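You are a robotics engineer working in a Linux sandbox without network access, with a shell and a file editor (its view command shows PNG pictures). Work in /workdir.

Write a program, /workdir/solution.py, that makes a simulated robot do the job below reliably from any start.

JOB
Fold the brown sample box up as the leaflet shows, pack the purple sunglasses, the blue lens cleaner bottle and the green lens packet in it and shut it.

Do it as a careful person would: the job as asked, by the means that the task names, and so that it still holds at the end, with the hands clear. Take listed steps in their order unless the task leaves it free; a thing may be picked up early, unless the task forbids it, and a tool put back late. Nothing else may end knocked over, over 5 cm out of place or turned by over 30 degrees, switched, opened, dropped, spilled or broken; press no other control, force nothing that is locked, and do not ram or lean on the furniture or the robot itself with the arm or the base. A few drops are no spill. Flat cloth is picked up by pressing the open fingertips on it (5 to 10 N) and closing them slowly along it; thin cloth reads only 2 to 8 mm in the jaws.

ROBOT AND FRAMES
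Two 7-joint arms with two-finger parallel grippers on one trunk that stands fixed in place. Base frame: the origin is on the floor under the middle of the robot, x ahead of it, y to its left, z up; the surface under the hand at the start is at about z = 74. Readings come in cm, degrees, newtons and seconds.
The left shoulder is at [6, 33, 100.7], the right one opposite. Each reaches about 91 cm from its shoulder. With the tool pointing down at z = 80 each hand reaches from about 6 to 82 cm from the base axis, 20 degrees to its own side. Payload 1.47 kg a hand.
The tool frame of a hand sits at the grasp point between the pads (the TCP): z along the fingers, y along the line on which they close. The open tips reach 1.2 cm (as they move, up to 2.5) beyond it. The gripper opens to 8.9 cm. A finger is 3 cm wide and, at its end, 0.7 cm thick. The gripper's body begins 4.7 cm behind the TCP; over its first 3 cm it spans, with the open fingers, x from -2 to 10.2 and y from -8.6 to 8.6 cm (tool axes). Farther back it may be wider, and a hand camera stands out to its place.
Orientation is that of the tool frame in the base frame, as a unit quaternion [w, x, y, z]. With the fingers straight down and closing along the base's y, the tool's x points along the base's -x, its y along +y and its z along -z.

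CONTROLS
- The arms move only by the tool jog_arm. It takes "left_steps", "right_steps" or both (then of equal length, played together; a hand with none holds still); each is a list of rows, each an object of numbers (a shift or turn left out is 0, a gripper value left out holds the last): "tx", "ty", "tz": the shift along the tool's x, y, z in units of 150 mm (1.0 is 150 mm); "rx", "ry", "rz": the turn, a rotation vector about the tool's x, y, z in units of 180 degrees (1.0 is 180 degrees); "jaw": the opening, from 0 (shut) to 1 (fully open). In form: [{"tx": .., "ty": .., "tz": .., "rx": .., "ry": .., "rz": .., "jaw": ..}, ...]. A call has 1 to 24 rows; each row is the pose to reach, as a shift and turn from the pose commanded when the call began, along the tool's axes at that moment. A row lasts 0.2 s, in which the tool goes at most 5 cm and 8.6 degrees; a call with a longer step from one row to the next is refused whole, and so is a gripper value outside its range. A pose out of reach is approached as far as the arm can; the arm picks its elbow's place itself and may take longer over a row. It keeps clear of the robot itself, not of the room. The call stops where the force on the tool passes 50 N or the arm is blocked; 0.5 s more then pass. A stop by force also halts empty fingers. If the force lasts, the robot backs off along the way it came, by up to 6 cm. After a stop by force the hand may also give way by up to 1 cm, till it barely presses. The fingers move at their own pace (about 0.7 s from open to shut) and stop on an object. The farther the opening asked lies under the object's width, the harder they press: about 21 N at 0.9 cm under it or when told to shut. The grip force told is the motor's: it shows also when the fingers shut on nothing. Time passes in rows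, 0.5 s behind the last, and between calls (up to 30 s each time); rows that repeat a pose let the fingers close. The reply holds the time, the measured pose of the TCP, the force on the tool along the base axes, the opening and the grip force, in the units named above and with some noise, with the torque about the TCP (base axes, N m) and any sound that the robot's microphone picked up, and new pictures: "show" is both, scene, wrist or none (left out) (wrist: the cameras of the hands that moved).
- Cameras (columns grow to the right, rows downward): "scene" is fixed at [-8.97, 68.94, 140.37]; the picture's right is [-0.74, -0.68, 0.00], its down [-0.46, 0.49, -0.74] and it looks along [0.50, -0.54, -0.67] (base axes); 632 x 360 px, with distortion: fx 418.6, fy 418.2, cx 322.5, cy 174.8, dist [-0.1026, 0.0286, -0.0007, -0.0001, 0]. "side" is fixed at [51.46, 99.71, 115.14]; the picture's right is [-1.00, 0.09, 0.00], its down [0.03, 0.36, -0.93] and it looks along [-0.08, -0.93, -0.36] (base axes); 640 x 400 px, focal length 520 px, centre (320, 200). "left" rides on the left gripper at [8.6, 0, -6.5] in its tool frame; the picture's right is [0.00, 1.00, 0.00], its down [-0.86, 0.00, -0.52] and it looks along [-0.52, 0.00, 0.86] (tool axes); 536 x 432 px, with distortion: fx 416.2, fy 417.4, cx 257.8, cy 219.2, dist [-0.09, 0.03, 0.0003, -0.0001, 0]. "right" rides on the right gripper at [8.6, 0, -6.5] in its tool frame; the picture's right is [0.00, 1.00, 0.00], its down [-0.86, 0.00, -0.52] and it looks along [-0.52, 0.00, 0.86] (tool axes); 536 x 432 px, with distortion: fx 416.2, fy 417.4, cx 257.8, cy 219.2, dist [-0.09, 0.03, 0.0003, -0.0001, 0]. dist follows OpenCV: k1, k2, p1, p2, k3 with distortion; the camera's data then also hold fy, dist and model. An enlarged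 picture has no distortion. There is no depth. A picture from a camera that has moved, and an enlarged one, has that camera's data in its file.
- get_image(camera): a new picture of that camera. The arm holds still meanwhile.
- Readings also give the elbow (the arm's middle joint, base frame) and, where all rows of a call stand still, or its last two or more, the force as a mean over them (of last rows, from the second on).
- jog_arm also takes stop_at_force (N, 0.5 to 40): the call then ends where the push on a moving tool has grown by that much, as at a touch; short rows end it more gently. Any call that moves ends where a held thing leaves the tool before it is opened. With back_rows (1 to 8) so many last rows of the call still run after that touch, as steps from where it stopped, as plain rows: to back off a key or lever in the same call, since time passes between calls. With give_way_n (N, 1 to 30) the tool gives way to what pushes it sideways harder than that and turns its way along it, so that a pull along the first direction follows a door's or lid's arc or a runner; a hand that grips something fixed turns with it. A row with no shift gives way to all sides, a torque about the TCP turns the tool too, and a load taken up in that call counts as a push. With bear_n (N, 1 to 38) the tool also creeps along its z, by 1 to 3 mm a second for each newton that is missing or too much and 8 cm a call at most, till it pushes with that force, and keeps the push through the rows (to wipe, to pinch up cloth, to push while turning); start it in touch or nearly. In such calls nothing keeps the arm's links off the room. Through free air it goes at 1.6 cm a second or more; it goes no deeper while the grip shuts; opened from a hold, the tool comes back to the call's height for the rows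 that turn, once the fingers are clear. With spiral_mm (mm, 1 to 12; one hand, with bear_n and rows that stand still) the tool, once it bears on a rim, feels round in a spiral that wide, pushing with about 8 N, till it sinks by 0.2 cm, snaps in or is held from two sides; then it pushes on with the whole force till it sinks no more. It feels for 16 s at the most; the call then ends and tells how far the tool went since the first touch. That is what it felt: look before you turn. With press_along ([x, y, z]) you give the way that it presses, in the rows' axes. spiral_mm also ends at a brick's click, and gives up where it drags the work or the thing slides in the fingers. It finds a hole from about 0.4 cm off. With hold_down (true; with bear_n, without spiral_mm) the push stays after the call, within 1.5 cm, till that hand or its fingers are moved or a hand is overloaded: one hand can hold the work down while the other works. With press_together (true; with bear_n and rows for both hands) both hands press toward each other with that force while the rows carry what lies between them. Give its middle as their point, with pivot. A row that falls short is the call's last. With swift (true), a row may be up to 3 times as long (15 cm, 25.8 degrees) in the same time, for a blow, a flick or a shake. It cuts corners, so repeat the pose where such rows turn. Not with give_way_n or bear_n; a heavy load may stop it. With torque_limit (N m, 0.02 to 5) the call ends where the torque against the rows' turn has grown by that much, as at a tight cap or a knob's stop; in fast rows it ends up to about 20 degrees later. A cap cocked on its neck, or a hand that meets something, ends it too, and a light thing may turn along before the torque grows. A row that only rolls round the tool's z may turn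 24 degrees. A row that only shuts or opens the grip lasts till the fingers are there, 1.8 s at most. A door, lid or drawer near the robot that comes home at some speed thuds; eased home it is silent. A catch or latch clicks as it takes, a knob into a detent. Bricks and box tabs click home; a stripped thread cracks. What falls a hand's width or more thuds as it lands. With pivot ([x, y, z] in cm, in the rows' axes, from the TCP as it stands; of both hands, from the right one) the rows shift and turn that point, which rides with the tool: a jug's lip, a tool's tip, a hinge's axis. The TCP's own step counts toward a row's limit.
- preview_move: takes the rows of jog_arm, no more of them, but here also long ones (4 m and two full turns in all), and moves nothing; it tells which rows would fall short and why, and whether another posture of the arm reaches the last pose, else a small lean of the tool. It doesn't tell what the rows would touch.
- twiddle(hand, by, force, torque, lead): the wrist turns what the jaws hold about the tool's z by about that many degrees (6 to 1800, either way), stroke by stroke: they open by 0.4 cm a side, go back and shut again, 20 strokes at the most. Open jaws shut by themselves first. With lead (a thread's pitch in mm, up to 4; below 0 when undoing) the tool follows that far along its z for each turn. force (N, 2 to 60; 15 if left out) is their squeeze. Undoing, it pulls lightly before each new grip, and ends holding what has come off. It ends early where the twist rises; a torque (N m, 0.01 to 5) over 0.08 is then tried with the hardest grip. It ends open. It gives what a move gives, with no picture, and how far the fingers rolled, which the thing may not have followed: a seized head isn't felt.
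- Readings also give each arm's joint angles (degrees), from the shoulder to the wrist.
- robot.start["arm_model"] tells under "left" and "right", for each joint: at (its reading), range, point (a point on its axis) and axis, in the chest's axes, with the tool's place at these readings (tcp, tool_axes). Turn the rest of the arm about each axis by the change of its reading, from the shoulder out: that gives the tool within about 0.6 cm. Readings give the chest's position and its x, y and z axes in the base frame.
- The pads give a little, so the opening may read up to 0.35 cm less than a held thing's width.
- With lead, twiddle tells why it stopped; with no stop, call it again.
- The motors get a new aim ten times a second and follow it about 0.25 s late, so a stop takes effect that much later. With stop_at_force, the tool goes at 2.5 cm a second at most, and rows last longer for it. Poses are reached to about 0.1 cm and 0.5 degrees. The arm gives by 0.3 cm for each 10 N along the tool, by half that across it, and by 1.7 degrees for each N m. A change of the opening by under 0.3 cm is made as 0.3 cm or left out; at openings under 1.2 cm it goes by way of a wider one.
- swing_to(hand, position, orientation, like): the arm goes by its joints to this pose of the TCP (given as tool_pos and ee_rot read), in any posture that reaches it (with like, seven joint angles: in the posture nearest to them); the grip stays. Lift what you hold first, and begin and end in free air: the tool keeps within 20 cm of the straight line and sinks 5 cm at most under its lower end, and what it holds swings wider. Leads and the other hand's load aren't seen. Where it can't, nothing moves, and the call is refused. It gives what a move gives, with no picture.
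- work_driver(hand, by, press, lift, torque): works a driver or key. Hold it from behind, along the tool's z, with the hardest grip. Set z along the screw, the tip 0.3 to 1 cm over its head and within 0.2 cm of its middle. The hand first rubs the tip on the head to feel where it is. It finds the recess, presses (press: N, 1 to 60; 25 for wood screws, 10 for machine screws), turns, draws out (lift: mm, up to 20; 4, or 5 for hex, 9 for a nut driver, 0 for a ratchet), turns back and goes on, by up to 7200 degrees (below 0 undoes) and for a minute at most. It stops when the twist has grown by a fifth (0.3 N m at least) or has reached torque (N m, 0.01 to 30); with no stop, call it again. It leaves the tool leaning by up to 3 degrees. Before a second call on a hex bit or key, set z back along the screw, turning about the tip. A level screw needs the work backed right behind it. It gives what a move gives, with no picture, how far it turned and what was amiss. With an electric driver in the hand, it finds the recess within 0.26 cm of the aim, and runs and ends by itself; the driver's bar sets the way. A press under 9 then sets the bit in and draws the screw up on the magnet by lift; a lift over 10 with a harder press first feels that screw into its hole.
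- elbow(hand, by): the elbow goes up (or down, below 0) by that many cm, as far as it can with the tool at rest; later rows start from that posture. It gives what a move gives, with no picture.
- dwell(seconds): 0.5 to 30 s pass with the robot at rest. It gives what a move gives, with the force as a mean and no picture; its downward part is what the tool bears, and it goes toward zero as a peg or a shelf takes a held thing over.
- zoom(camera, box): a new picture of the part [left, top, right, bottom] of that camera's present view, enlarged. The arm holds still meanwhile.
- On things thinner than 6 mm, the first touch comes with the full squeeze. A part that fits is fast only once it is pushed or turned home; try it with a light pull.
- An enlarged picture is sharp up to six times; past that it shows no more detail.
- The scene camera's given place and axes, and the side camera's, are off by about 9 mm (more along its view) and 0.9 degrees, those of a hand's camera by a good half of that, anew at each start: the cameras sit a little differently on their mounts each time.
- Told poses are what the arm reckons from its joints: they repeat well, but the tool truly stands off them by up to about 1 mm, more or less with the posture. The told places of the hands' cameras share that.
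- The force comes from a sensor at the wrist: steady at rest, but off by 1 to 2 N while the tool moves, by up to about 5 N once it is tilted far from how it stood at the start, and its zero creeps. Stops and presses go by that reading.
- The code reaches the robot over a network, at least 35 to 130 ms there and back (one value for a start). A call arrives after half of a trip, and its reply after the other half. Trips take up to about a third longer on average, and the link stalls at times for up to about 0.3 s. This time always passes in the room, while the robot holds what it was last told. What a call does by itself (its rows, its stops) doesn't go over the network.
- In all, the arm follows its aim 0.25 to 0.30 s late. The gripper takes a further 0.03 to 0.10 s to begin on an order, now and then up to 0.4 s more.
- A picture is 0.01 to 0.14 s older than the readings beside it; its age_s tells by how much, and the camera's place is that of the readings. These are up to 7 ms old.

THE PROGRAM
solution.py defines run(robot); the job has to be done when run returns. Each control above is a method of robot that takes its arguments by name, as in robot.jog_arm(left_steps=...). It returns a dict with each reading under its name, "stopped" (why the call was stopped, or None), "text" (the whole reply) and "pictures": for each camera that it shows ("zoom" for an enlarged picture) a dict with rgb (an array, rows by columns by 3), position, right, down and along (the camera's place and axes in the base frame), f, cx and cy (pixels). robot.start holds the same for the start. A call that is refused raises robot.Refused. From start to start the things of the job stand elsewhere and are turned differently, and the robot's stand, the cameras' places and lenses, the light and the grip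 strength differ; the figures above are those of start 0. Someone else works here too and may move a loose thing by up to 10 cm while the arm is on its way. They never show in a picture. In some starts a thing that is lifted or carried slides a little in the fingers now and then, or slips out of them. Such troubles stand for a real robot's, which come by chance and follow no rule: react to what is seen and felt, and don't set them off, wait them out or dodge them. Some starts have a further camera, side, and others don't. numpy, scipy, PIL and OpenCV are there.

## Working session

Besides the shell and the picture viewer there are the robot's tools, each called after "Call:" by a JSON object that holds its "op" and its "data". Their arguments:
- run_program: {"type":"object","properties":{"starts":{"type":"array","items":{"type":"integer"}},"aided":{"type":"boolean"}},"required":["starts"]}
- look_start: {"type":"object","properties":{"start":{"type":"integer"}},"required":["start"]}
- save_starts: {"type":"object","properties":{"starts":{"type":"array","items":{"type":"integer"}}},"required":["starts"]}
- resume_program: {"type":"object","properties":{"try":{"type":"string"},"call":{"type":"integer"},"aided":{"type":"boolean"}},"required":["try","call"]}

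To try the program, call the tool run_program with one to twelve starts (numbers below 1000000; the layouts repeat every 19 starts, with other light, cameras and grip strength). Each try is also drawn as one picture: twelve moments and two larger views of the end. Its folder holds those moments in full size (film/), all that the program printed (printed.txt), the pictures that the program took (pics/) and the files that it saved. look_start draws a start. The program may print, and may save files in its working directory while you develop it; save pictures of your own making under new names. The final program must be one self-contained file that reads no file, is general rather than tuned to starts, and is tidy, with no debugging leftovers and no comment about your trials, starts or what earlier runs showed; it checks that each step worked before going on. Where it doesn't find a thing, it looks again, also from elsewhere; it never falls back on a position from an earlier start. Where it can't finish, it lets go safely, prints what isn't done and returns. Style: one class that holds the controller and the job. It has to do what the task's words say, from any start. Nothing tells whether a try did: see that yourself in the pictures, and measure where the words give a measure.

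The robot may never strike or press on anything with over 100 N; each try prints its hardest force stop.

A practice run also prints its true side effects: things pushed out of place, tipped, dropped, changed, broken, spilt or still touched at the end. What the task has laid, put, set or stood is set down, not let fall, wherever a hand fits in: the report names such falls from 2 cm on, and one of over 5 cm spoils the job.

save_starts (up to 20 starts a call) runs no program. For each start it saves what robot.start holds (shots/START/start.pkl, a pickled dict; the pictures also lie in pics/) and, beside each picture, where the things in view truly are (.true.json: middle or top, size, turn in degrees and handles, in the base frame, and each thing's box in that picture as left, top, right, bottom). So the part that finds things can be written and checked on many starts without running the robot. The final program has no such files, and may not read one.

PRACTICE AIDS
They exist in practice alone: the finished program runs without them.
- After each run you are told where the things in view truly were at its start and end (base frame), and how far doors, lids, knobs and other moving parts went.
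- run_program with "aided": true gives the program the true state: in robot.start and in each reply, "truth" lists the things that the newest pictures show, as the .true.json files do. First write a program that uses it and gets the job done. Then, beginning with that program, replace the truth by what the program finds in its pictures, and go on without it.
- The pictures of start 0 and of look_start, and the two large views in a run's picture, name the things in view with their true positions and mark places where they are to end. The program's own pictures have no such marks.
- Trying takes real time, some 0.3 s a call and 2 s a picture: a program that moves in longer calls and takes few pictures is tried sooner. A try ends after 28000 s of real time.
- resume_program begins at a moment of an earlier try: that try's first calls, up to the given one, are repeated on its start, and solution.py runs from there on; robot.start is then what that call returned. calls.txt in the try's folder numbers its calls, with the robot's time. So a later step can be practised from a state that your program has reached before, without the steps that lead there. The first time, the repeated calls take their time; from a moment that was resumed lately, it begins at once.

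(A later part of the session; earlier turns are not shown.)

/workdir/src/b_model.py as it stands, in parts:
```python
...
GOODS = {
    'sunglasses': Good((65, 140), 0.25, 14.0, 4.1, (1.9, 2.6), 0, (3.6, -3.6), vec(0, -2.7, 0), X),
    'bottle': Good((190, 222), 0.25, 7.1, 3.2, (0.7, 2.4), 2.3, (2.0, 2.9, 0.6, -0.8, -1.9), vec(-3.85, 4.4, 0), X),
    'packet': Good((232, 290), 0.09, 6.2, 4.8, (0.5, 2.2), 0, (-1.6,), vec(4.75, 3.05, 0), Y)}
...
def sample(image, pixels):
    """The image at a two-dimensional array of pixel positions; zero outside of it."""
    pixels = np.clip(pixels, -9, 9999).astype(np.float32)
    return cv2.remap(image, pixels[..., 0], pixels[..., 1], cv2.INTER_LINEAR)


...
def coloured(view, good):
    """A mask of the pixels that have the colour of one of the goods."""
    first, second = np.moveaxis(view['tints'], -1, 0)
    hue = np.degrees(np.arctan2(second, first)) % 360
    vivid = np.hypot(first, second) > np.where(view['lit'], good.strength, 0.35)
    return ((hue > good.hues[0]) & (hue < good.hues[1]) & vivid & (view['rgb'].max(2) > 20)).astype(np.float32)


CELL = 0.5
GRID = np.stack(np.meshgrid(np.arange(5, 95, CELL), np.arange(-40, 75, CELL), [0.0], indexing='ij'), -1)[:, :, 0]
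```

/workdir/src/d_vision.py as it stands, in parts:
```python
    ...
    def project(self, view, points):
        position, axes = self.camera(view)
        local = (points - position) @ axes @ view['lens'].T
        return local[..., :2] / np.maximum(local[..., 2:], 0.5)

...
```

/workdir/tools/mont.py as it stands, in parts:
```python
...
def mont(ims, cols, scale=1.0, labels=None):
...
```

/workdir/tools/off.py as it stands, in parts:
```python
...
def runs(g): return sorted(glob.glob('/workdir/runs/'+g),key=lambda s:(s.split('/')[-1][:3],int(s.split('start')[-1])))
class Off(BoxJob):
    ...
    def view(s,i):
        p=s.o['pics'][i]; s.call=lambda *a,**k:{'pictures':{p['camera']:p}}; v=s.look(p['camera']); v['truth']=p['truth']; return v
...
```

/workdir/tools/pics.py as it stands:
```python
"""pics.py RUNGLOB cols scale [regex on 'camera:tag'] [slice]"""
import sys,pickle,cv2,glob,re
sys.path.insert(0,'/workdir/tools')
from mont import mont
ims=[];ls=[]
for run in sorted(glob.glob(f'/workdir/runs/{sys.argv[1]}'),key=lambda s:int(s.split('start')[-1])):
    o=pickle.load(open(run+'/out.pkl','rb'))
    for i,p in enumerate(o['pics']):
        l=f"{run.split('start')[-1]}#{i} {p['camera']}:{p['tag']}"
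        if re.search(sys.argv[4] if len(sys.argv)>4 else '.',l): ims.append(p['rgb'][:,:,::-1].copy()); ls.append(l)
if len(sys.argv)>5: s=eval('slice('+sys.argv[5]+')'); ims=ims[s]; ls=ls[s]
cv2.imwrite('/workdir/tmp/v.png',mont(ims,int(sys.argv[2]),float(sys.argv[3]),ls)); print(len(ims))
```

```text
truly, at the end (base frame, cm): brown sample box middle [37.9, 19.6, 74.1], turned -90.0 degrees; purple sunglasses middle [35.1, 19.7, 76.1], turned -88.0 degrees; brown sample box inside top [38.1, 19.6, 74.3], turned -90.0 degrees; blue lens cleaner bottle middle [42.4, 22.5, 75.4], turned -180.0 degrees; green lens packet middle [41.3, 14.9, 75.2], turned 90.0 degrees; brown sample box left lid wing middle [38.4, 28.1, 76.8], turned to 96.3 degrees (shut 90.0, open 0.0); brown sample box right lid wing middle [38.4, 11.0, 76.8], turned to 94.6 degrees (shut 90.0, open 0.0); brown sample box left side middle [37.9, 28.7, 76.4], turned to 90.5 degrees (shut 90.0, open 0.0); brown sample box right side middle [38.0, 10.4, 76.4], turned to 89.7 degrees (shut 90.0, open 0.0); brown sample box right back ear middle [45.1, 13.0, 76.4], turned to 89.4 degrees (shut 90.0, open 0.0); brown sample box left back ear middle [45.0, 26.2, 76.4], turned to 89.4 degrees (shut 90.0, open 0.0); brown sample box lid middle [38.7, 19.6, 78.5], turned to 94.1 degrees (shut 90.0, open 0.0); brown sample box right front ear middle [30.9, 13.3, 76.4], turned to 89.6 degrees (shut 90.0, open 0.0); brown sample box left front ear middle [30.8, 25.8, 76.4], turned to 89.6 degrees (shut 90.0, open 0.0); brown sample box wall top middle [30.8, 19.6, 78.6], turned to 92.0 degrees (shut 90.0, open 0.0); brown sample box back wall middle [45.5, 19.6, 76.4], turned to 87.3 degrees (shut 90.0, open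 0.0)
truly, parts that move: purple sunglasses inner arm turns from 0 (shut) to 86 (open) degrees: -0 at the start, -0 to 0.1 on the way, -0 at the end; purple sunglasses outer arm turns from 0 (shut) to 86 (open) degrees: 0.6 at the start, 0.4 to 1.1 on the way, 0.7 at the end; brown sample box front wall turns from 90 (shut) to 0 (open) degrees: -0 at the start, -0 to 90.8 on the way, 89.4 at the end; brown sample box wall top turns from 90 (shut) to 0 (open) degrees: -0 at the start, -0 to 98 on the way, 92 at the end; brown sample box right front ear turns from 90 (shut) to 0 (open) degrees: -0 at the start, -39.7 to 145.7 on the way, 89.6 at the end; brown sample box inner wall turns from 90 (shut) to 0 (open) degrees: 0 at the start, 0 to 109.3 on the way, 87.1 at the end; brown sample box right side turns from 90 (shut) to 0 (open) degrees: 0 at the start, 0 to 149.4 on the way, 89.7 at the end; brown sample box right back ear turns from 90 (shut) to 0 (open) degrees: 0 at the start, -39.6 to 161.2 on the way, 89.4 at the end
The box is folded, packed and shut.

start 106: the program ran to its end; ended at 731 s after 382 calls; force stops 0; side effects: none; picture: runs/060_start106/film.png
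truly, at the start (base frame, cm): brown sample box middle [41.4, 30.5, 74.1], turned -15.0 degrees; purple sunglasses middle [53.4, -9.0, 76.3], turned -17.0 degrees; brown sample box inside top [41.4, 30.6, 74.3], turned -15.0 degrees; blue lens cleaner bottle middle [46.6, -15.7, 75.6], turned -13.0 degrees; green lens packet middle [54.7, -18.2, 75.4], turned -22.0 degrees; goods tray middle [51.9, -13.7, 74.5], turned -17.0 degrees; purple sunglasses inner arm middle [53.4, -7.9, 75.2], turned to -0.0 degrees (shut 0.0, open 86.0); purple sunglasses outer arm middle [54.0, -8.1, 74.8], turned to 0.6 degrees (shut 0.0, open 86.0); brown sample box front wall middle [38.8, 21.1, 74.1], turned to -0.0 degrees (shut 90.0, open 0.0); brown sample box wall top middle [38.1, 18.7, 74.1], turned to -0.0 degrees (shut 90.0, open 0.0); brown sample box inner wall middle [37.5, 16.2, 74.1], turned to 0.0 degrees (shut 90.0, open 0.0); brown sample box right front ear middle [49.8, 17.9, 74.1], turned to -0.0 degrees (shut 90.0, open 0.0); brown sample box left front ear middle [27.8, 23.9, 74.1], turned to -0.0 degrees (shut 90.0, open 0.0); brown sample box right side middle [52.4, 27.5, 74.1], turned to 0.0 degrees (shut 90.0, open 0.0); brown sample box left side middle [30.4, 33.5, 74.1], turned to 0.0 degrees (shut 90.0, open 0.0); brown sample box back wall middle [43.9, 39.8, 74.1], turned to -0.0 degrees (shut 90.0, open 0.0)
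truly, at the end (base frame, cm): brown sample box middle [37.7, 12.9, 74.1], turned -90.0 degrees; purple sunglasses middle [35.1, 13.2, 76.1], turned -91.0 degrees; brown sample box inside top [37.9, 12.9, 74.3], turned -90.0 degrees; blue lens cleaner bottle middle [42.3, 15.7, 75.4], turned 180.0 degrees; green lens packet middle [40.9, 8.1, 75.2], turned 90.0 degrees; brown sample box left lid wing middle [38.2, 21.5, 76.9], turned to 93.8 degrees (shut 90.0, open 0.0); brown sample box right lid wing middle [38.1, 4.3, 76.9], turned to 93.6 degrees (shut 90.0, open 0.0); brown sample box left side middle [37.8, 22.0, 76.4], turned to 90.5 degrees (shut 90.0, open 0.0); brown sample box right side middle [37.7, 3.8, 76.4], turned to 90.4 degrees (shut 90.0, open 0.0); brown sample box left back ear middle [44.8, 19.5, 76.4], turned to 90.7 degrees (shut 90.0, open 0.0); brown sample box right back ear middle [44.8, 6.3, 76.4], turned to 90.7 degrees (shut 90.0, open 0.0); brown sample box lid middle [38.4, 12.9, 78.6], turned to 93.2 degrees (shut 90.0, open 0.0); brown sample box right front ear middle [30.6, 6.7, 76.4], turned to 89.6 degrees (shut 90.0, open 0.0); brown sample box left front ear middle [30.7, 19.2, 76.4], turned to 89.6 degrees (shut 90.0, open 0.0); brown sample box wall top middle [30.6, 12.9, 78.6], turned to 91.4 degrees (shut 90.0, open 0.0); brown sample box back wall middle [45.3, 12.9, 76.4], turned to 87.3 degrees (shut 90.0, open 0.0)
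truly, parts that move: purple sunglasses inner arm turns from 0 (shut) to 86 (open) degrees: -0 at the start, -0 to 0.1 on the way, -0 at the end; purple sunglasses outer arm turns from 0 (shut) to 86 (open) degrees: 0.6 at the start, 0.2 to 1 on the way, 0.7 at the end; brown sample box front wall turns from 90 (shut) to 0 (open) degrees: -0 at the start, -0 to 91.4 on the way, 89.4 at the end; brown sample box wall top turns from 90 (shut) to 0 (open) degrees: -0 at the start, -0 to 98.3 on the way, 91.4 at the end; brown sample box inner wall turns from 90 (shut) to 0 (open) degrees: 0 at the start, 0 to 109.7 on the way, 87.7 at the end; brown sample box right front ear turns from 90 (shut) to 0 (open) degrees: -0 at the start, -45.6 to 142.7 on the way, 89.6 at the end; brown sample box left front ear turns from 90 (shut) to 0 (open) degrees: -0 at the start, -48.8 to 143 on the way, 89.6 at the end; brown sample box right side turns from 90 (shut) to 0 (open) degrees: 0 at the start, 0 to 150.9 on the way, 90.4 at the end
The box is folded, packed and shut.

start 107: the program ran to its end; ended at 747 s after 385 calls; force stops 0; side effects: none; picture: runs/060_start107/film.png
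truly, at the start (base frame, cm): brown sample box middle [41.1, 20.2, 74.1], turned -124.0 degrees; purple sunglasses middle [45.7, -18.7, 76.3], turned -84.0 degrees; brown sample box inside top [41.2, 20.1, 74.3], turned -124.0 degrees; blue lens cleaner bottle middle [36.9, -14.9, 75.6], turned -81.0 degrees; green lens packet middle [37.6, -23.4, 75.4], turned -90.0 degrees; purple sunglasses outer arm middle [46.7, -18.9, 74.8], turned to 0.6 degrees (shut 0.0, open 86.0); goods tray middle [40.8, -19.1, 74.5], turned -85.0 degrees; brown sample box right lid wing middle [51.2, 1.0, 74.1], turned to 0.0 degrees (shut 90.0, open 0.0); brown sample box back wall middle [49.1, 14.8, 74.1], turned to -0.0 degrees (shut 90.0, open 0.0); brown sample box front wall middle [33.0, 25.6, 74.1], turned to -0.0 degrees (shut 90.0, open 0.0); brown sample box left side middle [47.4, 29.7, 74.1], turned to 0.0 degrees (shut 90.0, open 0.0); brown sample box right side middle [34.7, 10.7, 74.1], turned to 0.0 degrees (shut 90.0, open 0.0); brown sample box right back ear middle [42.7, 5.4, 74.1], turned to 0.0 degrees (shut 90.0, open 0.0); brown sample box wall top middle [30.9, 27.1, 74.1], turned to -0.0 degrees (shut 90.0, open 0.0); brown sample box left back ear middle [55.4, 24.3, 74.1], turned to 0.0 degrees (shut 90.0, open 0.0); brown sample box left front ear middle [39.1, 35.2, 74.1], turned to -0.0 degrees (shut 90.0, open 0.0)
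truly, at the end (base frame, cm): brown sample box middle [37.7, 11.9, 74.1], turned -90.0 degrees; purple sunglasses middle [35.0, 12.0, 76.1], turned -89.0 degrees; brown sample box inside top [37.9, 11.9, 74.3], turned -90.0 degrees; blue lens cleaner bottle middle [42.1, 14.3, 75.4], turned -180.0 degrees; green lens packet middle [41.0, 7.1, 75.2], turned -90.0 degrees; brown sample box right lid wing middle [38.2, 3.4, 76.7], turned to 96.5 degrees (shut 90.0, open 0.0); brown sample box left lid wing middle [38.3, 20.4, 76.7], turned to 95.5 degrees (shut 90.0, open 0.0); brown sample box right side middle [37.7, 2.7, 76.4], turned to 90.4 degrees (shut 90.0, open 0.0); brown sample box left side middle [37.8, 21.0, 76.4], turned to 90.0 degrees (shut 90.0, open 0.0); brown sample box right back ear middle [44.7, 5.3, 76.4], turned to 91.0 degrees (shut 90.0, open 0.0); brown sample box left back ear middle [44.8, 18.4, 76.4], turned to 90.9 degrees (shut 90.0, open 0.0); brown sample box lid middle [38.4, 11.9, 78.4], turned to 94.3 degrees (shut 90.0, open 0.0); brown sample box right front ear middle [30.6, 5.6, 76.4], turned to 89.6 degrees (shut 90.0, open 0.0); brown sample box left front ear middle [30.7, 18.2, 76.4], turned to 89.6 degrees (shut 90.0, open 0.0); brown sample box wall top middle [30.6, 11.9, 78.7], turned to 88.4 degrees (shut 90.0, open 0.0); brown sample box back wall middle [45.3, 11.8, 76.4], turned to 87.5 degrees (shut 90.0, open 0.0)
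truly, parts that move: purple sunglasses outer arm turns from 0 (shut) to 86 (open) degrees: 0.6 at the start, 0.4 to 1 on the way, 0.7 at the end; brown sample box right lid wing turns from 90 (shut) to 0 (open) degrees: 0 at the start, 0 to 172 on the way, 96.5 at the end; brown sample box back wall turns from 90 (shut) to 0 (open) degrees: -0 at the start, -1.4 to 90.7 on the way, 87.5 at the end; brown sample box front wall turns from 90 (shut) to 0 (open) degrees: -0 at the start, -0 to 91.2 on the way, 89.3 at the end; brown sample box left side turns from 90 (shut) to 0 (open) degrees: 0 at the start, 0 to 151.4 on the way, 90 at the end; brown sample box right side turns from 90 (shut) to 0 (open) degrees: 0 at the start, 0 to 153 on the way, 90.4 at the end; brown sample box right back ear turns from 90 (shut) to 0 (open) degrees: 0 at the start, -53.3 to 159.7 on the way, 91 at the end; brown sample box wall top turns from 90 (shut) to 0 (open) degrees: -0 at the start, -0 to 98.3 on the way, 88.4 at the end
The box is folded, packed and shut.

start 108: the program ran to its end; ended at 730 s after 369 calls; force stops 0; side effects: none; picture: runs/060_start108/film.png
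truly, at the start (base frame, cm): brown sample box middle [46.8, 18.3, 74.1], turned -91.0 degrees; purple sunglasses middle [48.0, -14.4, 76.3], turned 138.0 degrees; brown sample box inside top [47.0, 18.3, 74.3], turned -91.0 degrees; blue lens cleaner bottle middle [57.0, -11.2, 75.6], turned 142.0 degrees; green lens packet middle [50.7, -5.5, 75.4], turned 133.0 degrees; purple sunglasses inner arm middle [47.5, -15.4, 75.2], turned to -0.0 degrees (shut 0.0, open 86.0); purple sunglasses outer arm middle [47.1, -15.0, 74.8], turned to 0.6 degrees (shut 0.0, open 86.0); brown sample box left front ear middle [37.0, 29.8, 74.1], turned to -0.0 degrees (shut 90.0, open 0.0); goods tray middle [51.3, -10.8, 74.5], turned 138.0 degrees; brown sample box front wall middle [37.2, 18.4, 74.1], turned to -0.0 degrees (shut 90.0, open 0.0); brown sample box wall top middle [34.6, 18.4, 74.1], turned to -0.0 degrees (shut 90.0, open 0.0); brown sample box left side middle [46.9, 29.7, 74.1], turned to 0.0 degrees (shut 90.0, open 0.0); brown sample box inner wall middle [32.0, 18.4, 74.1], turned to 0.0 degrees (shut 90.0, open 0.0); brown sample box left back ear middle [56.6, 29.6, 74.1], turned to 0.0 degrees (shut 90.0, open 0.0); brown sample box right front ear middle [36.8, 7.0, 74.1], turned to -0.0 degrees (shut 90.0, open 0.0); brown sample box back wall middle [56.5, 18.2, 74.1], turned to -0.0 degrees (shut 90.0, open 0.0)
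truly, at the end (base frame, cm): brown sample box middle [37.7, 17.0, 74.1], turned -90.0 degrees; purple sunglasses middle [35.1, 17.2, 76.1], turned 89.0 degrees; brown sample box inside top [37.9, 17.0, 74.3], turned -90.0 degrees; blue lens cleaner bottle middle [42.1, 20.0, 75.4], turned 180.0 degrees; green lens packet middle [40.9, 12.3, 75.2], turned 91.0 degrees; brown sample box left lid wing middle [38.2, 25.5, 76.8], turned to 95.0 degrees (shut 90.0, open 0.0); brown sample box right lid wing middle [38.2, 8.4, 76.8], turned to 94.0 degrees (shut 90.0, open 0.0); brown sample box left side middle [37.7, 26.1, 76.4], turned to 90.3 degrees (shut 90.0, open 0.0); brown sample box right side middle [37.7, 7.8, 76.4], turned to 89.5 degrees (shut 90.0, open 0.0); brown sample box left back ear middle [44.8, 23.6, 76.4], turned to 90.7 degrees (shut 90.0, open 0.0); brown sample box right back ear middle [44.8, 10.3, 76.4], turned to 90.6 degrees (shut 90.0, open 0.0); brown sample box lid middle [38.4, 17.0, 78.5], turned to 94.1 degrees (shut 90.0, open 0.0); brown sample box left front ear middle [30.7, 23.3, 76.4], turned to 89.6 degrees (shut 90.0, open 0.0); brown sample box right front ear middle [30.6, 10.7, 76.4], turned to 89.6 degrees (shut 90.0, open 0.0); brown sample box wall top middle [30.6, 17.0, 78.6], turned to 91.0 degrees (shut 90.0, open 0.0); brown sample box back wall middle [45.2, 17.0, 76.4], turned to 87.4 degrees (shut 90.0, open 0.0)
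truly, parts that move: purple sunglasses inner arm turns from 0 (shut) to 86 (open) degrees: -0 at the start, -0 to 0.1 on the way, -0 at the end; purple sunglasses outer arm turns from 0 (shut) to 86 (open) degrees: 0.6 at the start, 0 to 1 on the way, 0.7 at the end; brown sample box left front ear turns from 90 (shut) to 0 (open) degrees: -0 at the start, -54.4 to 141.2 on the way, 89.6 at the end; brown sample box front wall turns from 90 (shut) to 0 (open) degrees: -0 at the start, -0 to 91.4 on the way, 89.3 at the end; brown sample box wall top turns from 90 (shut) to 0 (open) degrees: -0 at the start, -0 to 98.3 on the way, 91 at the end; brown sample box left side turns from 90 (shut) to 0 (open) degrees: 0 at the start, 0 to 153.4 on the way, 90.3 at the end; brown sample box inner wall turns from 90 (shut) to 0 (open) degrees: 0 at the start, -0.1 to 109.1 on the way, 88.1 at the end; brown sample box left back ear turns from 90 (shut) to 0 (open) degrees: 0 at the start, -54.4 to 158.2 on the way, 90.7 at the end
The box is folded, packed and shut.

start 109: the program ran to its end; ended at 773 s after 398 calls; force stops 0; side effects: none; picture: runs/060_start109/film.png
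truly, at the start (base frame, cm): brown sample box middle [48.5, 22.2, 74.1], turned -30.0 degrees; purple sunglasses middle [58.0, -18.5, 76.3], turned -132.0 degrees; brown sample box inside top [48.6, 22.4, 74.3], turned -30.0 degrees; blue lens cleaner bottle middle [54.8, -9.5, 75.6], turned -128.0 degrees; green lens packet middle [49.1, -15.8, 75.4], turned -137.0 degrees; brown sample box left side middle [38.6, 28.0, 74.1], turned to 0.0 degrees (shut 90.0, open 0.0); brown sample box left back ear middle [43.5, 36.3, 74.1], turned to 0.0 degrees (shut 90.0, open 0.0); brown sample box back wall middle [53.4, 30.6, 74.1], turned to -0.0 degrees (shut 90.0, open 0.0); brown sample box left front ear middle [33.6, 19.4, 74.1], turned to -0.0 degrees (shut 90.0, open 0.0); brown sample box front wall middle [43.6, 13.9, 74.1], turned to -0.0 degrees (shut 90.0, open 0.0); brown sample box wall top middle [42.3, 11.7, 74.1], turned to -0.0 degrees (shut 90.0, open 0.0); brown sample box left lid wing middle [49.2, 44.0, 74.1], turned to 0.0 degrees (shut 90.0, open 0.0); brown sample box lid middle [58.0, 38.5, 74.1], turned to 0.0 degrees (shut 90.0, open 0.0); brown sample box inner wall middle [41.0, 9.5, 74.1], turned to 0.0 degrees (shut 90.0, open 0.0); brown sample box right side middle [58.3, 16.5, 74.1], turned to 0.0 degrees (shut 90.0, open 0.0); brown sample box right back ear middle [63.2, 24.8, 74.1], turned to 0.0 degrees (shut 90.0, open 0.0)
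truly, at the end (base frame, cm): brown sample box middle [38.8, 11.8, 74.1], turned -91.0 degrees; purple sunglasses middle [36.2, 12.2, 76.1], turned 88.0 degrees; brown sample box inside top [39.0, 11.8, 74.3], turned -91.0 degrees; blue lens cleaner bottle middle [43.3, 14.4, 75.4], turned 179.0 degrees; green lens packet middle [42.2, 7.0, 75.2], turned -91.0 degrees; brown sample box right lid wing middle [39.2, 3.2, 76.8], turned to 93.3 degrees (shut 90.0, open 0.0); brown sample box left lid wing middle [39.4, 20.4, 76.8], turned to 93.4 degrees (shut 90.0, open 0.0); brown sample box right side middle [38.7, 2.7, 76.4], turned to 90.4 degrees (shut 90.0, open 0.0); brown sample box left side middle [39.0, 20.9, 76.4], turned to 90.4 degrees (shut 90.0, open 0.0); brown sample box right back ear middle [45.8, 5.1, 76.4], turned to 89.4 degrees (shut 90.0, open 0.0); brown sample box left back ear middle [46.0, 18.3, 76.4], turned to 89.4 degrees (shut 90.0, open 0.0); brown sample box lid middle [39.6, 11.8, 78.5], turned to 93.7 degrees (shut 90.0, open 0.0); brown sample box right front ear middle [31.7, 5.6, 76.4], turned to 89.6 degrees (shut 90.0, open 0.0); brown sample box left front ear middle [31.8, 18.2, 76.4], turned to 89.6 degrees (shut 90.0, open 0.0); brown sample box wall top middle [31.7, 11.9, 78.7], turned to 87.6 degrees (shut 90.0, open 0.0); brown sample box back wall middle [46.4, 11.7, 76.4], turned to 87.3 degrees (shut 90.0, open 0.0)
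truly, parts that move: brown sample box left side turns from 90 (shut) to 0 (open) degrees: 0 at the start, 0 to 150.8 on the way, 90.4 at the end; brown sample box left back ear turns from 90 (shut) to 0 (open) degrees: 0 at the start, -45.1 to 157.7 on the way, 89.4 at the end; brown sample box back wall turns from 90 (shut) to 0 (open) degrees: -0 at the start, -1.5 to 90.7 on the way, 87.3 at the end; brown sample box left front ear turns from 90 (shut) to 0 (open) degrees: -0 at the start, -45.1 to 140.4 on the way, 89.6 at the end; brown sample box front wall turns from 90 (shut) to 0 (open) degrees: -0 at the start, -0 to 92.2 on the way, 89.3 at the end; brown sample box wall top turns from 90 (shut) to 0 (open) degrees: -0 at the start, -0 to 98.2 on the way, 87.6 at the end; brown sample box left lid wing turns from 90 (shut) to 0 (open) degrees: 0 at the start, 0 to 172 on the way, 93.4 at the end; brown sample box lid turns from 90 (shut) to 0 (open) degrees: 0 at the start, -0.5 to 93.7 on the way, 93.7 at the end
The box is folded, packed and shut.
```

```bash
cd /workdir && cp solution.py tmp/solution_060.py && ls runs/060_start102 runs/060_start102/film && ls runs/060_start102/pics | tail -20 && cat runs/060_start*/printed.txt && cat tools/mont.py
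```

```text
runs/060_start102:
calls.txt
film
film.png
pics
printed.txt
solution.py

runs/060_start102/film:
00_0s.png
01_31s.png
02_55s.png
03_96s.png
04_130s.png
05_166s.png
06_211s.png
07_265s.png
08_331s.png
09_457s.png
10_572s.png
11_710s.png
379_left.json
379_left.png
381_right.json
381_right.png
383_left.json
383_left.png
385_right.json
385_right.png
387_left.json
387_left.png
389_right.json
389_right.png
391_left.json
391_left.png
398_left.json
398_left.png
417_left.json
417_left.png
418_right.json
418_right.png
The box is folded, packed and shut.
transfer is broken off: the grip missed
The box is folded, packed and shut.
The box is folded, packed and shut.
The box is folded, packed and shut.
The box is folded, packed and shut.
The box is folded, packed and shut.
The box is folded, packed and shut.
The box is folded, packed and shut.
The box is folded, packed and shut.
The box is folded, packed and shut.
import sys, numpy as np, cv2
def mont(ims, cols, scale=1.0, labels=None):
    ims=[cv2.resize(i,None,fx=scale,fy=scale,interpolation=cv2.INTER_AREA if scale<1 else cv2.INTER_CUBIC) for i in ims]
    h=max(i.shape[0] for i in ims); w=max(i.shape[1] for i in ims)
    rows=(len(ims)+cols-1)//cols
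    out=np.zeros((rows*h,cols*w,3),np.uint8)
    for k,i in enumerate(ims):
        r,c=divmod(k,cols); out[r*h:r*h+i.shape[0],c*w:c*w+i.shape[1]]=i
        if labels: cv2.putText(out,str(labels[k]),(c*w+4,r*h+16),0,0.5,(0,255,255),1,cv2.LINE_AA)
    return out
if __name__=='__main__':
    out,cols,scale=sys.argv[1],int(sys.argv[2]),float(sys.argv[3])
    fs=sys.argv[4:]
    cv2.imwrite(out,mont([cv2.imread(f) for f in fs],cols,scale,[f[-28:] for f in fs]))
```

View /workdir/runs/060_start102/film.png

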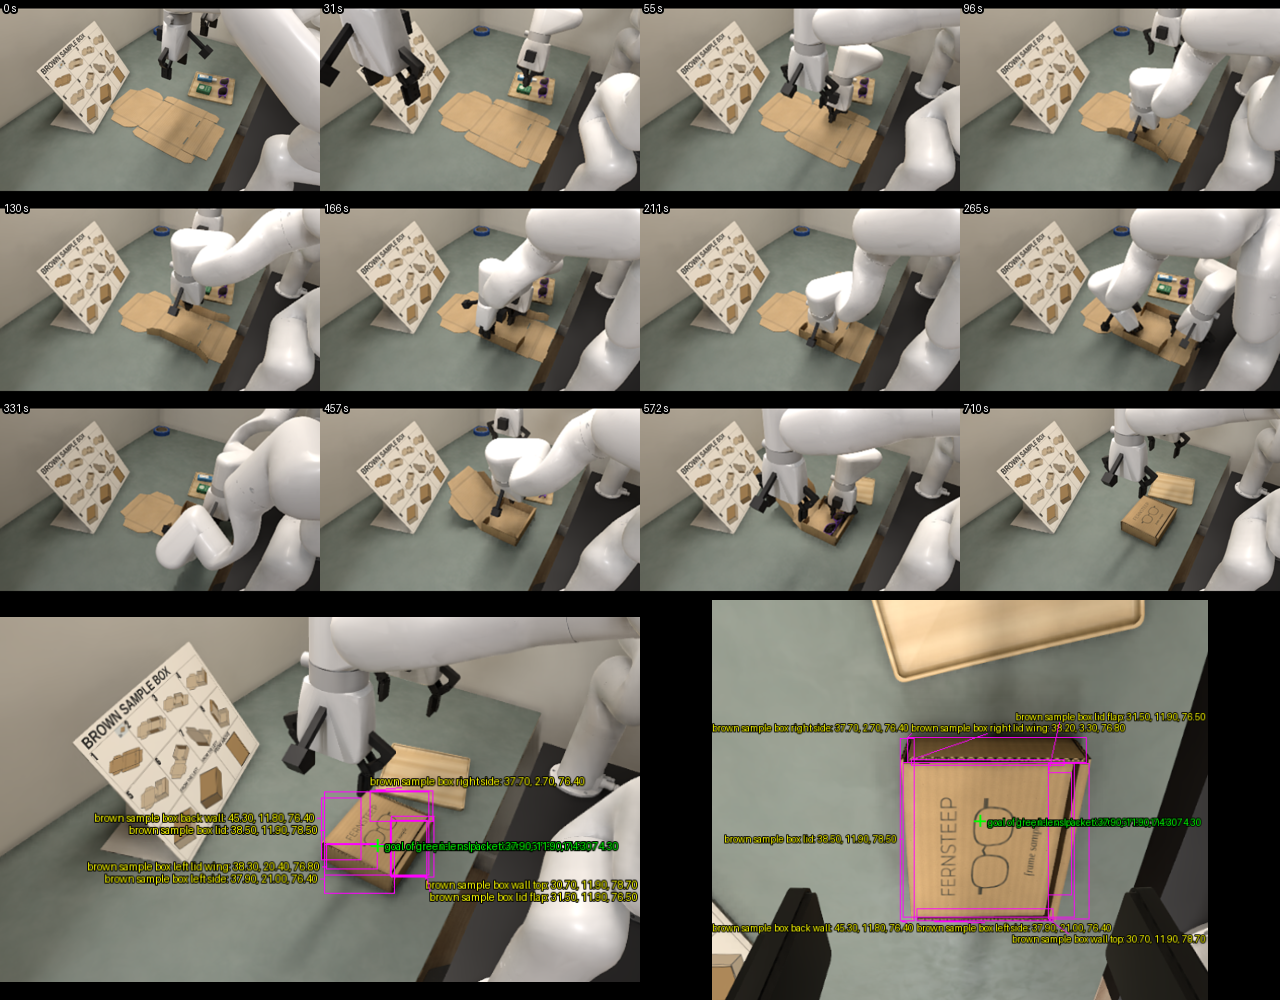

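```bash
cd /workdir && python3 - <<'E'
import glob,cv2,sys
sys.path.insert(0,'tools')
from mont import mont
ims=[];ls=[]
for r in sorted(glob.glob('runs/060_start*')):
    L=sorted(glob.glob(r+'/pics/*_left.png'))
    ims+= [cv2.imread(L[-3]),cv2.imread(L[-1])]; ls+=[r[-3:]+' open',r[-3:]+' end']
cv2.imwrite('tmp/v.png',mont(ims,5+1,0.45,ls))
E
python3 tools/pics.py '059*' 3 0.6 . '-9,None' && cp tmp/v.png tmp/v059.png && python3 - <<'E'
import glob,cv2,sys
sys.path.insert(0,'/workdir/tools')
from mont import mont
ims=[];ls=[]
for r in sorted(glob.glob('/workdir/runs/060_start*')):
    L=sorted(glob.glob(r+'/pics/*_left.png'))
    ims+= [cv2.imread(L[-3]),cv2.imread(L[-1])]; ls+=[r[-3:]+' open',r[-3:]+' end']
cv2.imwrite('/workdir/tmp/v.png',mont(ims,6,0.45,ls))
E
```

```text
9
```

View /workdir/tmp/v.png

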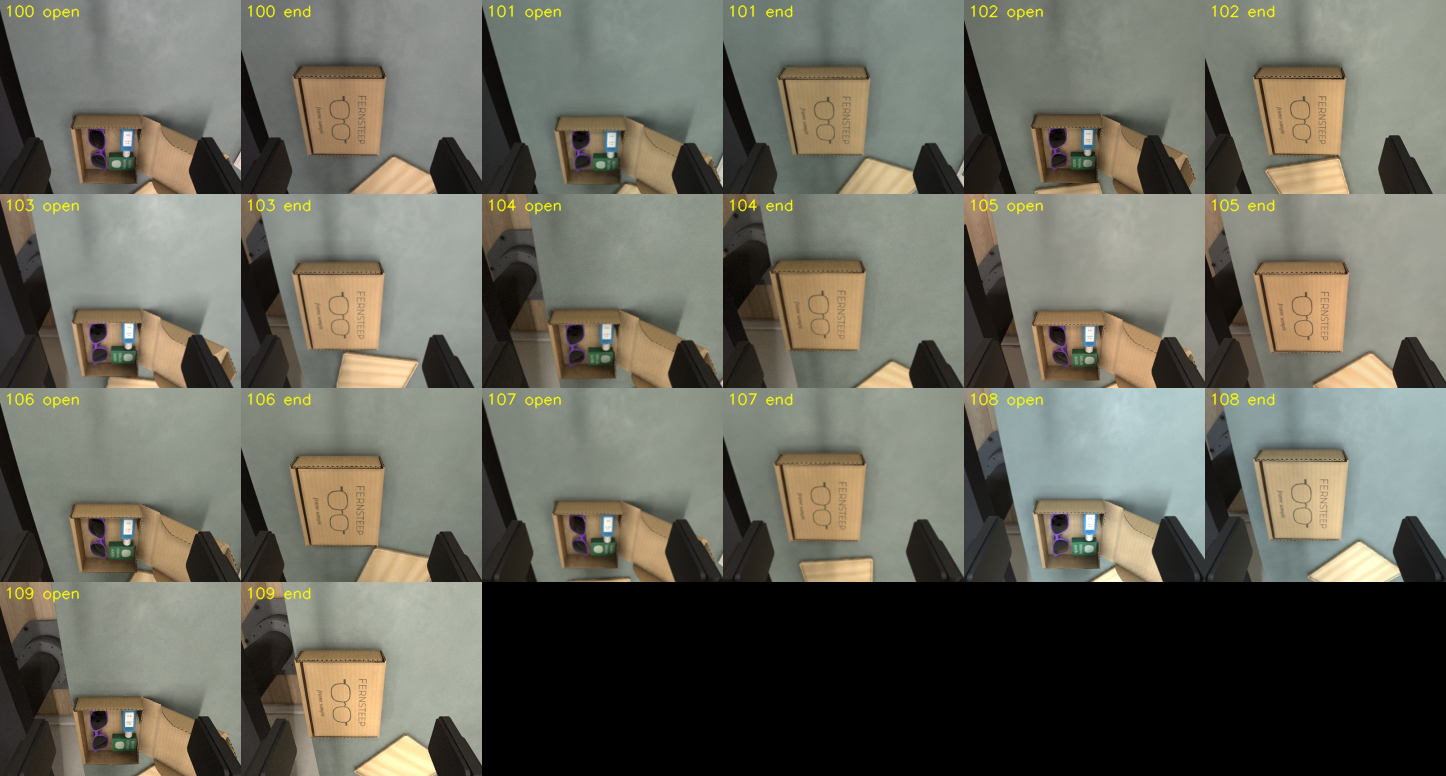

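View /workdir/tmp/v059.png

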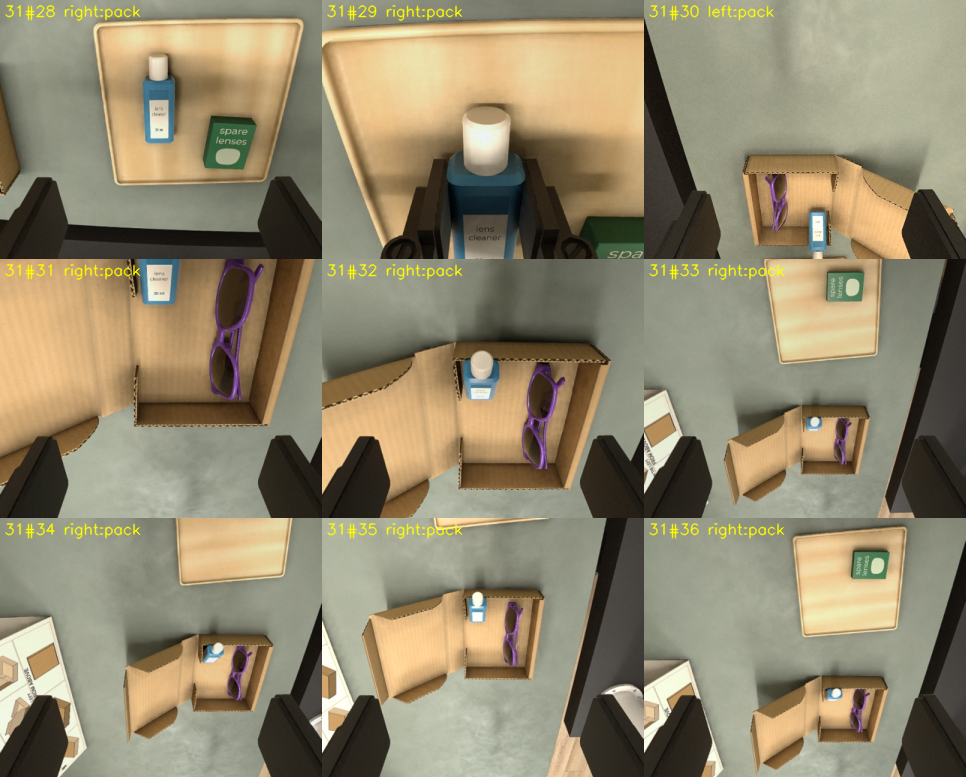

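```bash
cd /workdir; ls tmp pics | head -60; head -40 runs/059_start31/log.txt | cut -c1-170; tail -32 runs/059_start31/log.txt | head -20 | cut -c1-170
```

```text
pics:

tmp:
a.png
b.png
c1.py
c2.py
c3.py
c4.py
c5.py
e1.py
e2.py
e3.py
e4.py
final.py
final0.py
g2.py
g3.py
g4.py
gap.py
k
leaf.png
o.py
out.pkl
q.py
q2.py
s1.py
s2.py
s3.py
solution_060.py
stat.py
stat2.py
top.png
v.png
v059.png
variant 0
  fit#0 1.00 e(-0.16,0.09,0.2) 
  seen#2 sunglasses err(0.01,0.10,-1) score 0.87 0.13 true in box [30.6  7.9  2.2] yaw 7 tilt 1
6 t574 misplaced 32.67 L[0 0 0] R[0 0 0] e(-0.16,0.09,0.2)
10 t582 gripped 0.37 4.12 16.4 L[0 0 0] R[0 0 0] e(-0.16,0.09,0.2)
11 t582 held [ 0.4 -0.8  0. ] [0.6 0. ] L[0 0 0] R[0 0 0] e(-0.16,0.09,0.2)
DROPPED sunglasses 0.55
13 t587 TROUBLE transfer the held thing left the tool L[0 0 0] R[ 0  0 -1] e(-0.16,0.09,0.2)
  fit#4 1.00 e(-0.19,-0.06,0.1) 
  seen sunglasses None
  seen#7 sunglasses err(-0.04,0.82,3) score 0.84 0.17 true in box [17.3 -1.4  2.5] yaw -19 tilt 79
24 t600 misplaced 17.54 L[0 0 0] R[-1  0  0] e(-0.19,-0.06,0.1)
31 t611 gripped 0.97 2.6 9.2 L[0 0 0] R[ 0 -1  4] e(-0.19,-0.06,0.1)
32 t611 held [0.2 0.2 0. ] [0.6 0.1] L[0 0 0] R[ 0 -1  4] e(-0.19,-0.06,0.1)
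33 t614 carried 2.56 0.0 L[0 0 0] R[0 0 0] e(-0.19,-0.06,0.1)
  fit#9 0.99 e(-0.19,-0.05,0.2) 
  seen sunglasses None
  seen#12 sunglasses err(-0.11,0.59,1) score 0.75 0.18 true in box [17.4 -2.1  2.6] yaw -11 tilt 78
44 t623 misplaced 17.55 L[0 0 0] R[-1  0  0] e(-0.19,-0.05,0.2)
   !! 51 stopped in row 1 (right hand): the held thing left the tool; the commanded pose is now the measured one
   !! 52 stopped in row 1 (right hand): the held thing left the tool; the commanded pose is now the measured one
   !! 53 stopped in row 1 (right hand): the held thing left the tool; the commanded pose is now the measured one
   !! 54 stopped in row 1 (right hand): the held thing left the tool; the commanded pose is now the measured one
   !! 55 stopped in row 1 (right hand): the held thing left the tool; the commanded pose is now the measured one
   !! 56 stopped in row 1 (right hand): the held thing left the tool; the commanded pose is now the measured one
56 t640 TROUBLE transfer stopped in row 1 (right hand): the held thing left the tool; the commanded pose is now the measured one L[0 0 0] R[-1  0  0] e(-0.19,-0.05,0.2)
  fit#13 1.00 e(-0.18,-0.04,0.2) 
  seen sunglasses None
  seen#16 sunglasses err(-0.19,0.58,0) score 0.76 0.18 true in box [17.4 -2.5  2.6] yaw -8 tilt 79
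67 t655 misplaced 17.59 L[ 0 -1  0] R[-1  0 -1] e(-0.18,-0.04,0.2)
   !! 74 stopped in row 1 (right hand): the held thing left the tool; the commanded pose is now the measured one
   !! 75 stopped in row 1 (right hand): the held thing left the tool; the commanded pose is now the measured one
   !! 76 stopped in row 1 (right hand): the held thing left the tool; the commanded pose is now the measured one
   !! 77 stopped in row 1 (right hand): the held thing left the tool; the commanded pose is now the measured one
79 t672 gripped 0.99 2.56 16.0 L[0 0 0] R[-1  1  0] e(-0.18,-0.04,0.2)
80 t672 held None [0.5 0.1] L[0 0 0] R[-1  1  0] e(-0.18,-0.04,0.2)
81 t675 carried 2.56 15.5 L[0 0 0] R[ 0  0 -1] e(-0.18,-0.04,0.2)
  fit#18 1.00 e(-0.18,-0.02,0.2) 
84 t683 set down -0.4 2.56 L[ 0 -1  0] R[-1  0  0] e(-0.18,-0.02,0.2)
  fit#19 0.99 e(-0.19,0.01,0.0) 
  seen#23 bottle err(-0.36,0.01,1) score 0.85 0.17 true in box [27.3 -0.9  1.5] yaw 8 tilt 0
97 t694 misplaced 36.94 L[ 0 -1  0] R[-1  0  0] e(-0.16,0.01,0.0)
101 t702 gripped 0.38 3.24 18.4 L[0 0 0] R[-1  0 -1] e(-0.16,0.01,0.0)
102 t702 held [5.8 0.6 0. ] [0.8 0.2] L[0 0 0] R[-1  0 -1] e(-0.16,0.01,0.0)
102 t702 TROUBLE transfer it was moved before the grip L[0 0 0] R[-1  0 -1] e(-0.16,0.01,0.0)
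  fit#25 1.00 e(-0.16,0.01,0.0) 
  seen bottle None
  seen#28 bottle err(-0.25,0.10,-1) score 0.85 0.17 true in box [26.8  4.7  1.5] yaw 6 tilt 0
113 t717 misplaced 34.86 L[ 0 -1  0] R[-1  0  0] e(-0.16,0.01,0.0)
117 t725 gripped 0.4 3.2 16.4 L[ 0 -1  0] R[-1  0  0] e(-0.16,0.01,0.0)
118 t725 held [-0.2  0.   0. ] [0.8 0.1] L[ 0 -1  0] R[-1  0  0] e(-0.16,0.01,0.0)
DROPPED bottle 0.6
120 t732 TROUBLE transfer the held thing left the tool L[ 0 -1  0] R[0 0 0] e(-0.16,0.01,0.0)
  fit#30 0.98 e(-0.16,0.00,0.0) 
  seen#31 bottle err(1.35,0.10,1) score 0.68 0.08 true in box [7.  4.4 4.1] yaw -90 tilt 44
  seen bottle None
un
    try: main(d)
         ~~~~^^^
  File "solution.py", line 1487, in main
```

```bash
cd /workdir && cat tools/off.py | head -40; cat tools/b.sh; cat tools/ed.py; python3 - <<'E'
import pickle
o=pickle.load(open('runs/059_start31/out.pkl','rb'))
p=o['pics'][33]; print([ (k,v) for k,v in p['truth'].items() if 'bottle' in k or 'purple sunglasses'==k or 'packet' in k]); print(p['box'])
E
grep -n "" runs/060_start101/calls.txt | sed -n '300,345p' | cut -c1-150 | head -5
```

```text
"""offline helpers"""
import pickle,glob,sys,time
sys.path.insert(0,'/workdir/tools'); from mont import mont
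exec(''.join(open(f).read() for f in sorted(glob.glob('/workdir/src/[a-k]_*.py'))))
np.set_printoptions(precision=2,suppress=True,linewidth=170)
def runs(g): return sorted(glob.glob('/workdir/runs/'+g),key=lambda s:(s.split('/')[-1][:3],int(s.split('start')[-1])))
class Off(BoxJob):
    def __init__(s,run):
        s.o=pickle.load(open(run+'/out.pkl','rb')); s.n=int(run.split('start')[-1])
        class R: start=pickle.load(open(f'/workdir/shots/{s.n%19}/start.pkl','rb'))
        super().__init__(R)
    def view(s,i):
        p=s.o['pics'][i]; s.call=lambda *a,**k:{'pictures':{p['camera']:p}}; v=s.look(p['camera']); v['truth']=p['truth']; return v
    def overlay(s,v,search=3,k=2):
        im=cv2.resize(np.clip(v['rgb'],0,255).astype(np.uint8)[:,:,::-1],None,fx=k,fy=k,interpolation=cv2.INTER_CUBIC)
        P=lambda q:tuple(int(round((c+0.5)*k-0.5)) for c in q)
        for q in s.outline(v)[2]: cv2.circle(im,P(q),1,(0,0,255),-1)
        m=s.match_edges(v,search)
        if m:
            for q in m['targets']: cv2.circle(im,P(q),1,(255,0,0),-1)
        return im
def save(ims,cols,scale=1,labels=None): cv2.imwrite('/workdir/tmp/v.png',mont(ims,cols,scale,labels))
#!/bin/bash
cd /workdir; cat src/[a-k]_*.py src/dbg.py src/$1.py > solution.py; python3 -m py_compile solution.py
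def edit(path,*pairs):
    s=open('/workdir/src/'+path).read()
    for a,b in pairs:
        if isinstance(a,tuple):
            i=s.index(a[0]); j=s.index(a[1],i) if a[1] else len(s); s=s[:i]+b+s[j:]
        else:
            assert s.count(a)==1,(path,a,s.count(a)); s=s.replace(a,b)
    open('/workdir/src/'+path,'w').write(s)
[('purple sunglasses', {'name': 'purple sunglasses', 'centre': [35.9, 12.2, 76.3], 'size': [14.4, 4.1, 2.1], 'yaw': -91.0, 'tilt': 83, 'foot_top_z': [74.1, 78.5], 'clock': None}), ('blue lens cleaner bottle', {'name': 'blue lens cleaner bottle', 'centre': [42.6, 4.9, 78.2], 'size': [3.2, 9.4, 2.2], 'yaw': 179.0, 'tilt': 44, 'foot_top_z': [74.2, 82.2], 'clock': None}), ('green lens packet', {'name': 'green lens packet', 'centre': [37.7, -23.3, 75.4], 'size': [4.8, 6.2, 1.8], 'yaw': -90.0, 'tilt': 0, 'foot_top_z': [74.5, 76.3], 'clock': None})]
{'x': 38.13697078226402, 'y': 12.004349270334982, 'z': 74.0, 'yaw': -90.97778418013186, 'floor': 0.0, 'front': 89.5, 'rim': 89.5, 'inner': 89.5, 'back': 38.49234156019184, 'lid': 1.154608036834425, 'flap': 47.85302380155972, 'left side': 89.5, 'left wing': 95.0, 'left front ear': 89.5, 'left back ear': 98.49872786460982, 'right side': 89.5, 'right wing': 95.0, 'right front ear': 89.5, 'right back ear': 97.23274319000845}
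300:300 612.2 s swing_to
301:301 612.3 s get_image
302:302 614.0 s swing_to
303:303 614.1 s get_image
304:304 616.5 s jog_arm
```

```bash
cd /workdir && cat > tmp/ask.py <<'E'
exec(open('/workdir/tools/off.py').read())
d=Off(runs('059*')[0])
n,b=pickle.load(open(runs('055_start31')[0]+'/out.pkl','rb'))['cp']['fold_lid']; vars(d).update({k:v for k,v in pickle.loads(b).items() if k in('mount','table_tint','table_edge','box')})
def askew(self,views,good,share=0.7):
    space = (GRID[:, :, None] + (self.box['z'] + np.arange(0.5, 8, CELL))[:, None] * Z).reshape(len(GRID), -1, 3)
    masks = [cv2.morphologyEx(cv2.medianBlur(coloured(view, good)*view['lit'],3), cv2.MORPH_CLOSE, np.ones((21, 21))) for view in views]
    votes = sum(sample(mask, self.project(view, space)) for view, mask in zip(views, masks))
    votes *= (np.abs(space[..., 0] - self.table_edge - 23) < 24) & (space[..., 1] < 50)
    points = space[votes > share * max(votes.max(), 3)]
    points = points[np.linalg.norm(points - np.median(points, 0), axis=1) < 0.7 * good.length]
    c=points.mean(0); u,s,vt=np.linalg.svd(points-c,full_matrices=False)
    return len(points),votes.max(),c,vt[0],s/np.sqrt(len(points))
for ids in ([33,34,35,36],[30,33,34,35,36],[30,31,32,33,34,35,36]):
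  V=[d.view(i) for i in ids]
  for name in GOODS:
    for sh in (0.7,0.9):
        t=time.time(); print(ids,name,sh,askew(d,V,GOODS[name],sh),round(time.time()-t,2))
E
python3 tmp/ask.py
```

```text
[33, 34, 35, 36] sunglasses 0.7 (1665, np.float32(4.0), array([35.79, 10.54, 77.62]), array([ 0.12, -0.96,  0.25]), array([4.29, 1.89, 0.69])) 0.19
[33, 34, 35, 36] sunglasses 0.9 (1007, np.float32(4.0), array([35.52, 11.45, 77.13]), array([ 0.11, -0.97,  0.23]), array([4.29, 1.69, 0.65])) 0.16
[33, 34, 35, 36] bottle 0.7 (387, np.float32(4.0), array([42.59,  5.44, 77.65]), array([ 0.1 , -0.63,  0.77]), array([2.53, 0.82, 0.61])) 0.16
[33, 34, 35, 36] bottle 0.9 (247, np.float32(4.0), array([42.8 ,  5.16, 78.1 ]), array([ 0.05, -0.62,  0.79]), array([2.43, 0.74, 0.53])) 0.15
numpy/_core/fromnumeric.py:3860: RuntimeWarning: Mean of empty slice.
  return _methods._mean(a, axis=axis, dtype=dtype,
numpy/_core/_methods.py:136: RuntimeWarning: invalid value encountered in divide
  ret = um.true_divide(
/workdir/tmp/ask.py:11: RuntimeWarning: Mean of empty slice.
  c=points.mean(0); u,s,vt=np.linalg.svd(points-c,full_matrices=False)
Traceback (most recent call last):
  File "/workdir/tmp/ask.py", line 17, in <module>
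    t=time.time(); print(ids,name,sh,askew(d,V,GOODS[name],sh),round(time.time()-t,2))
                                     ~~~~~^^^^^^^^^^^^^^^^^^^^
  File "/workdir/tmp/ask.py", line 12, in askew
    return len(points),votes.max(),c,vt[0],s/np.sqrt(len(points))
                                     ~~^^^
IndexError: index 0 is out of bounds for axis 0 with size 0
```

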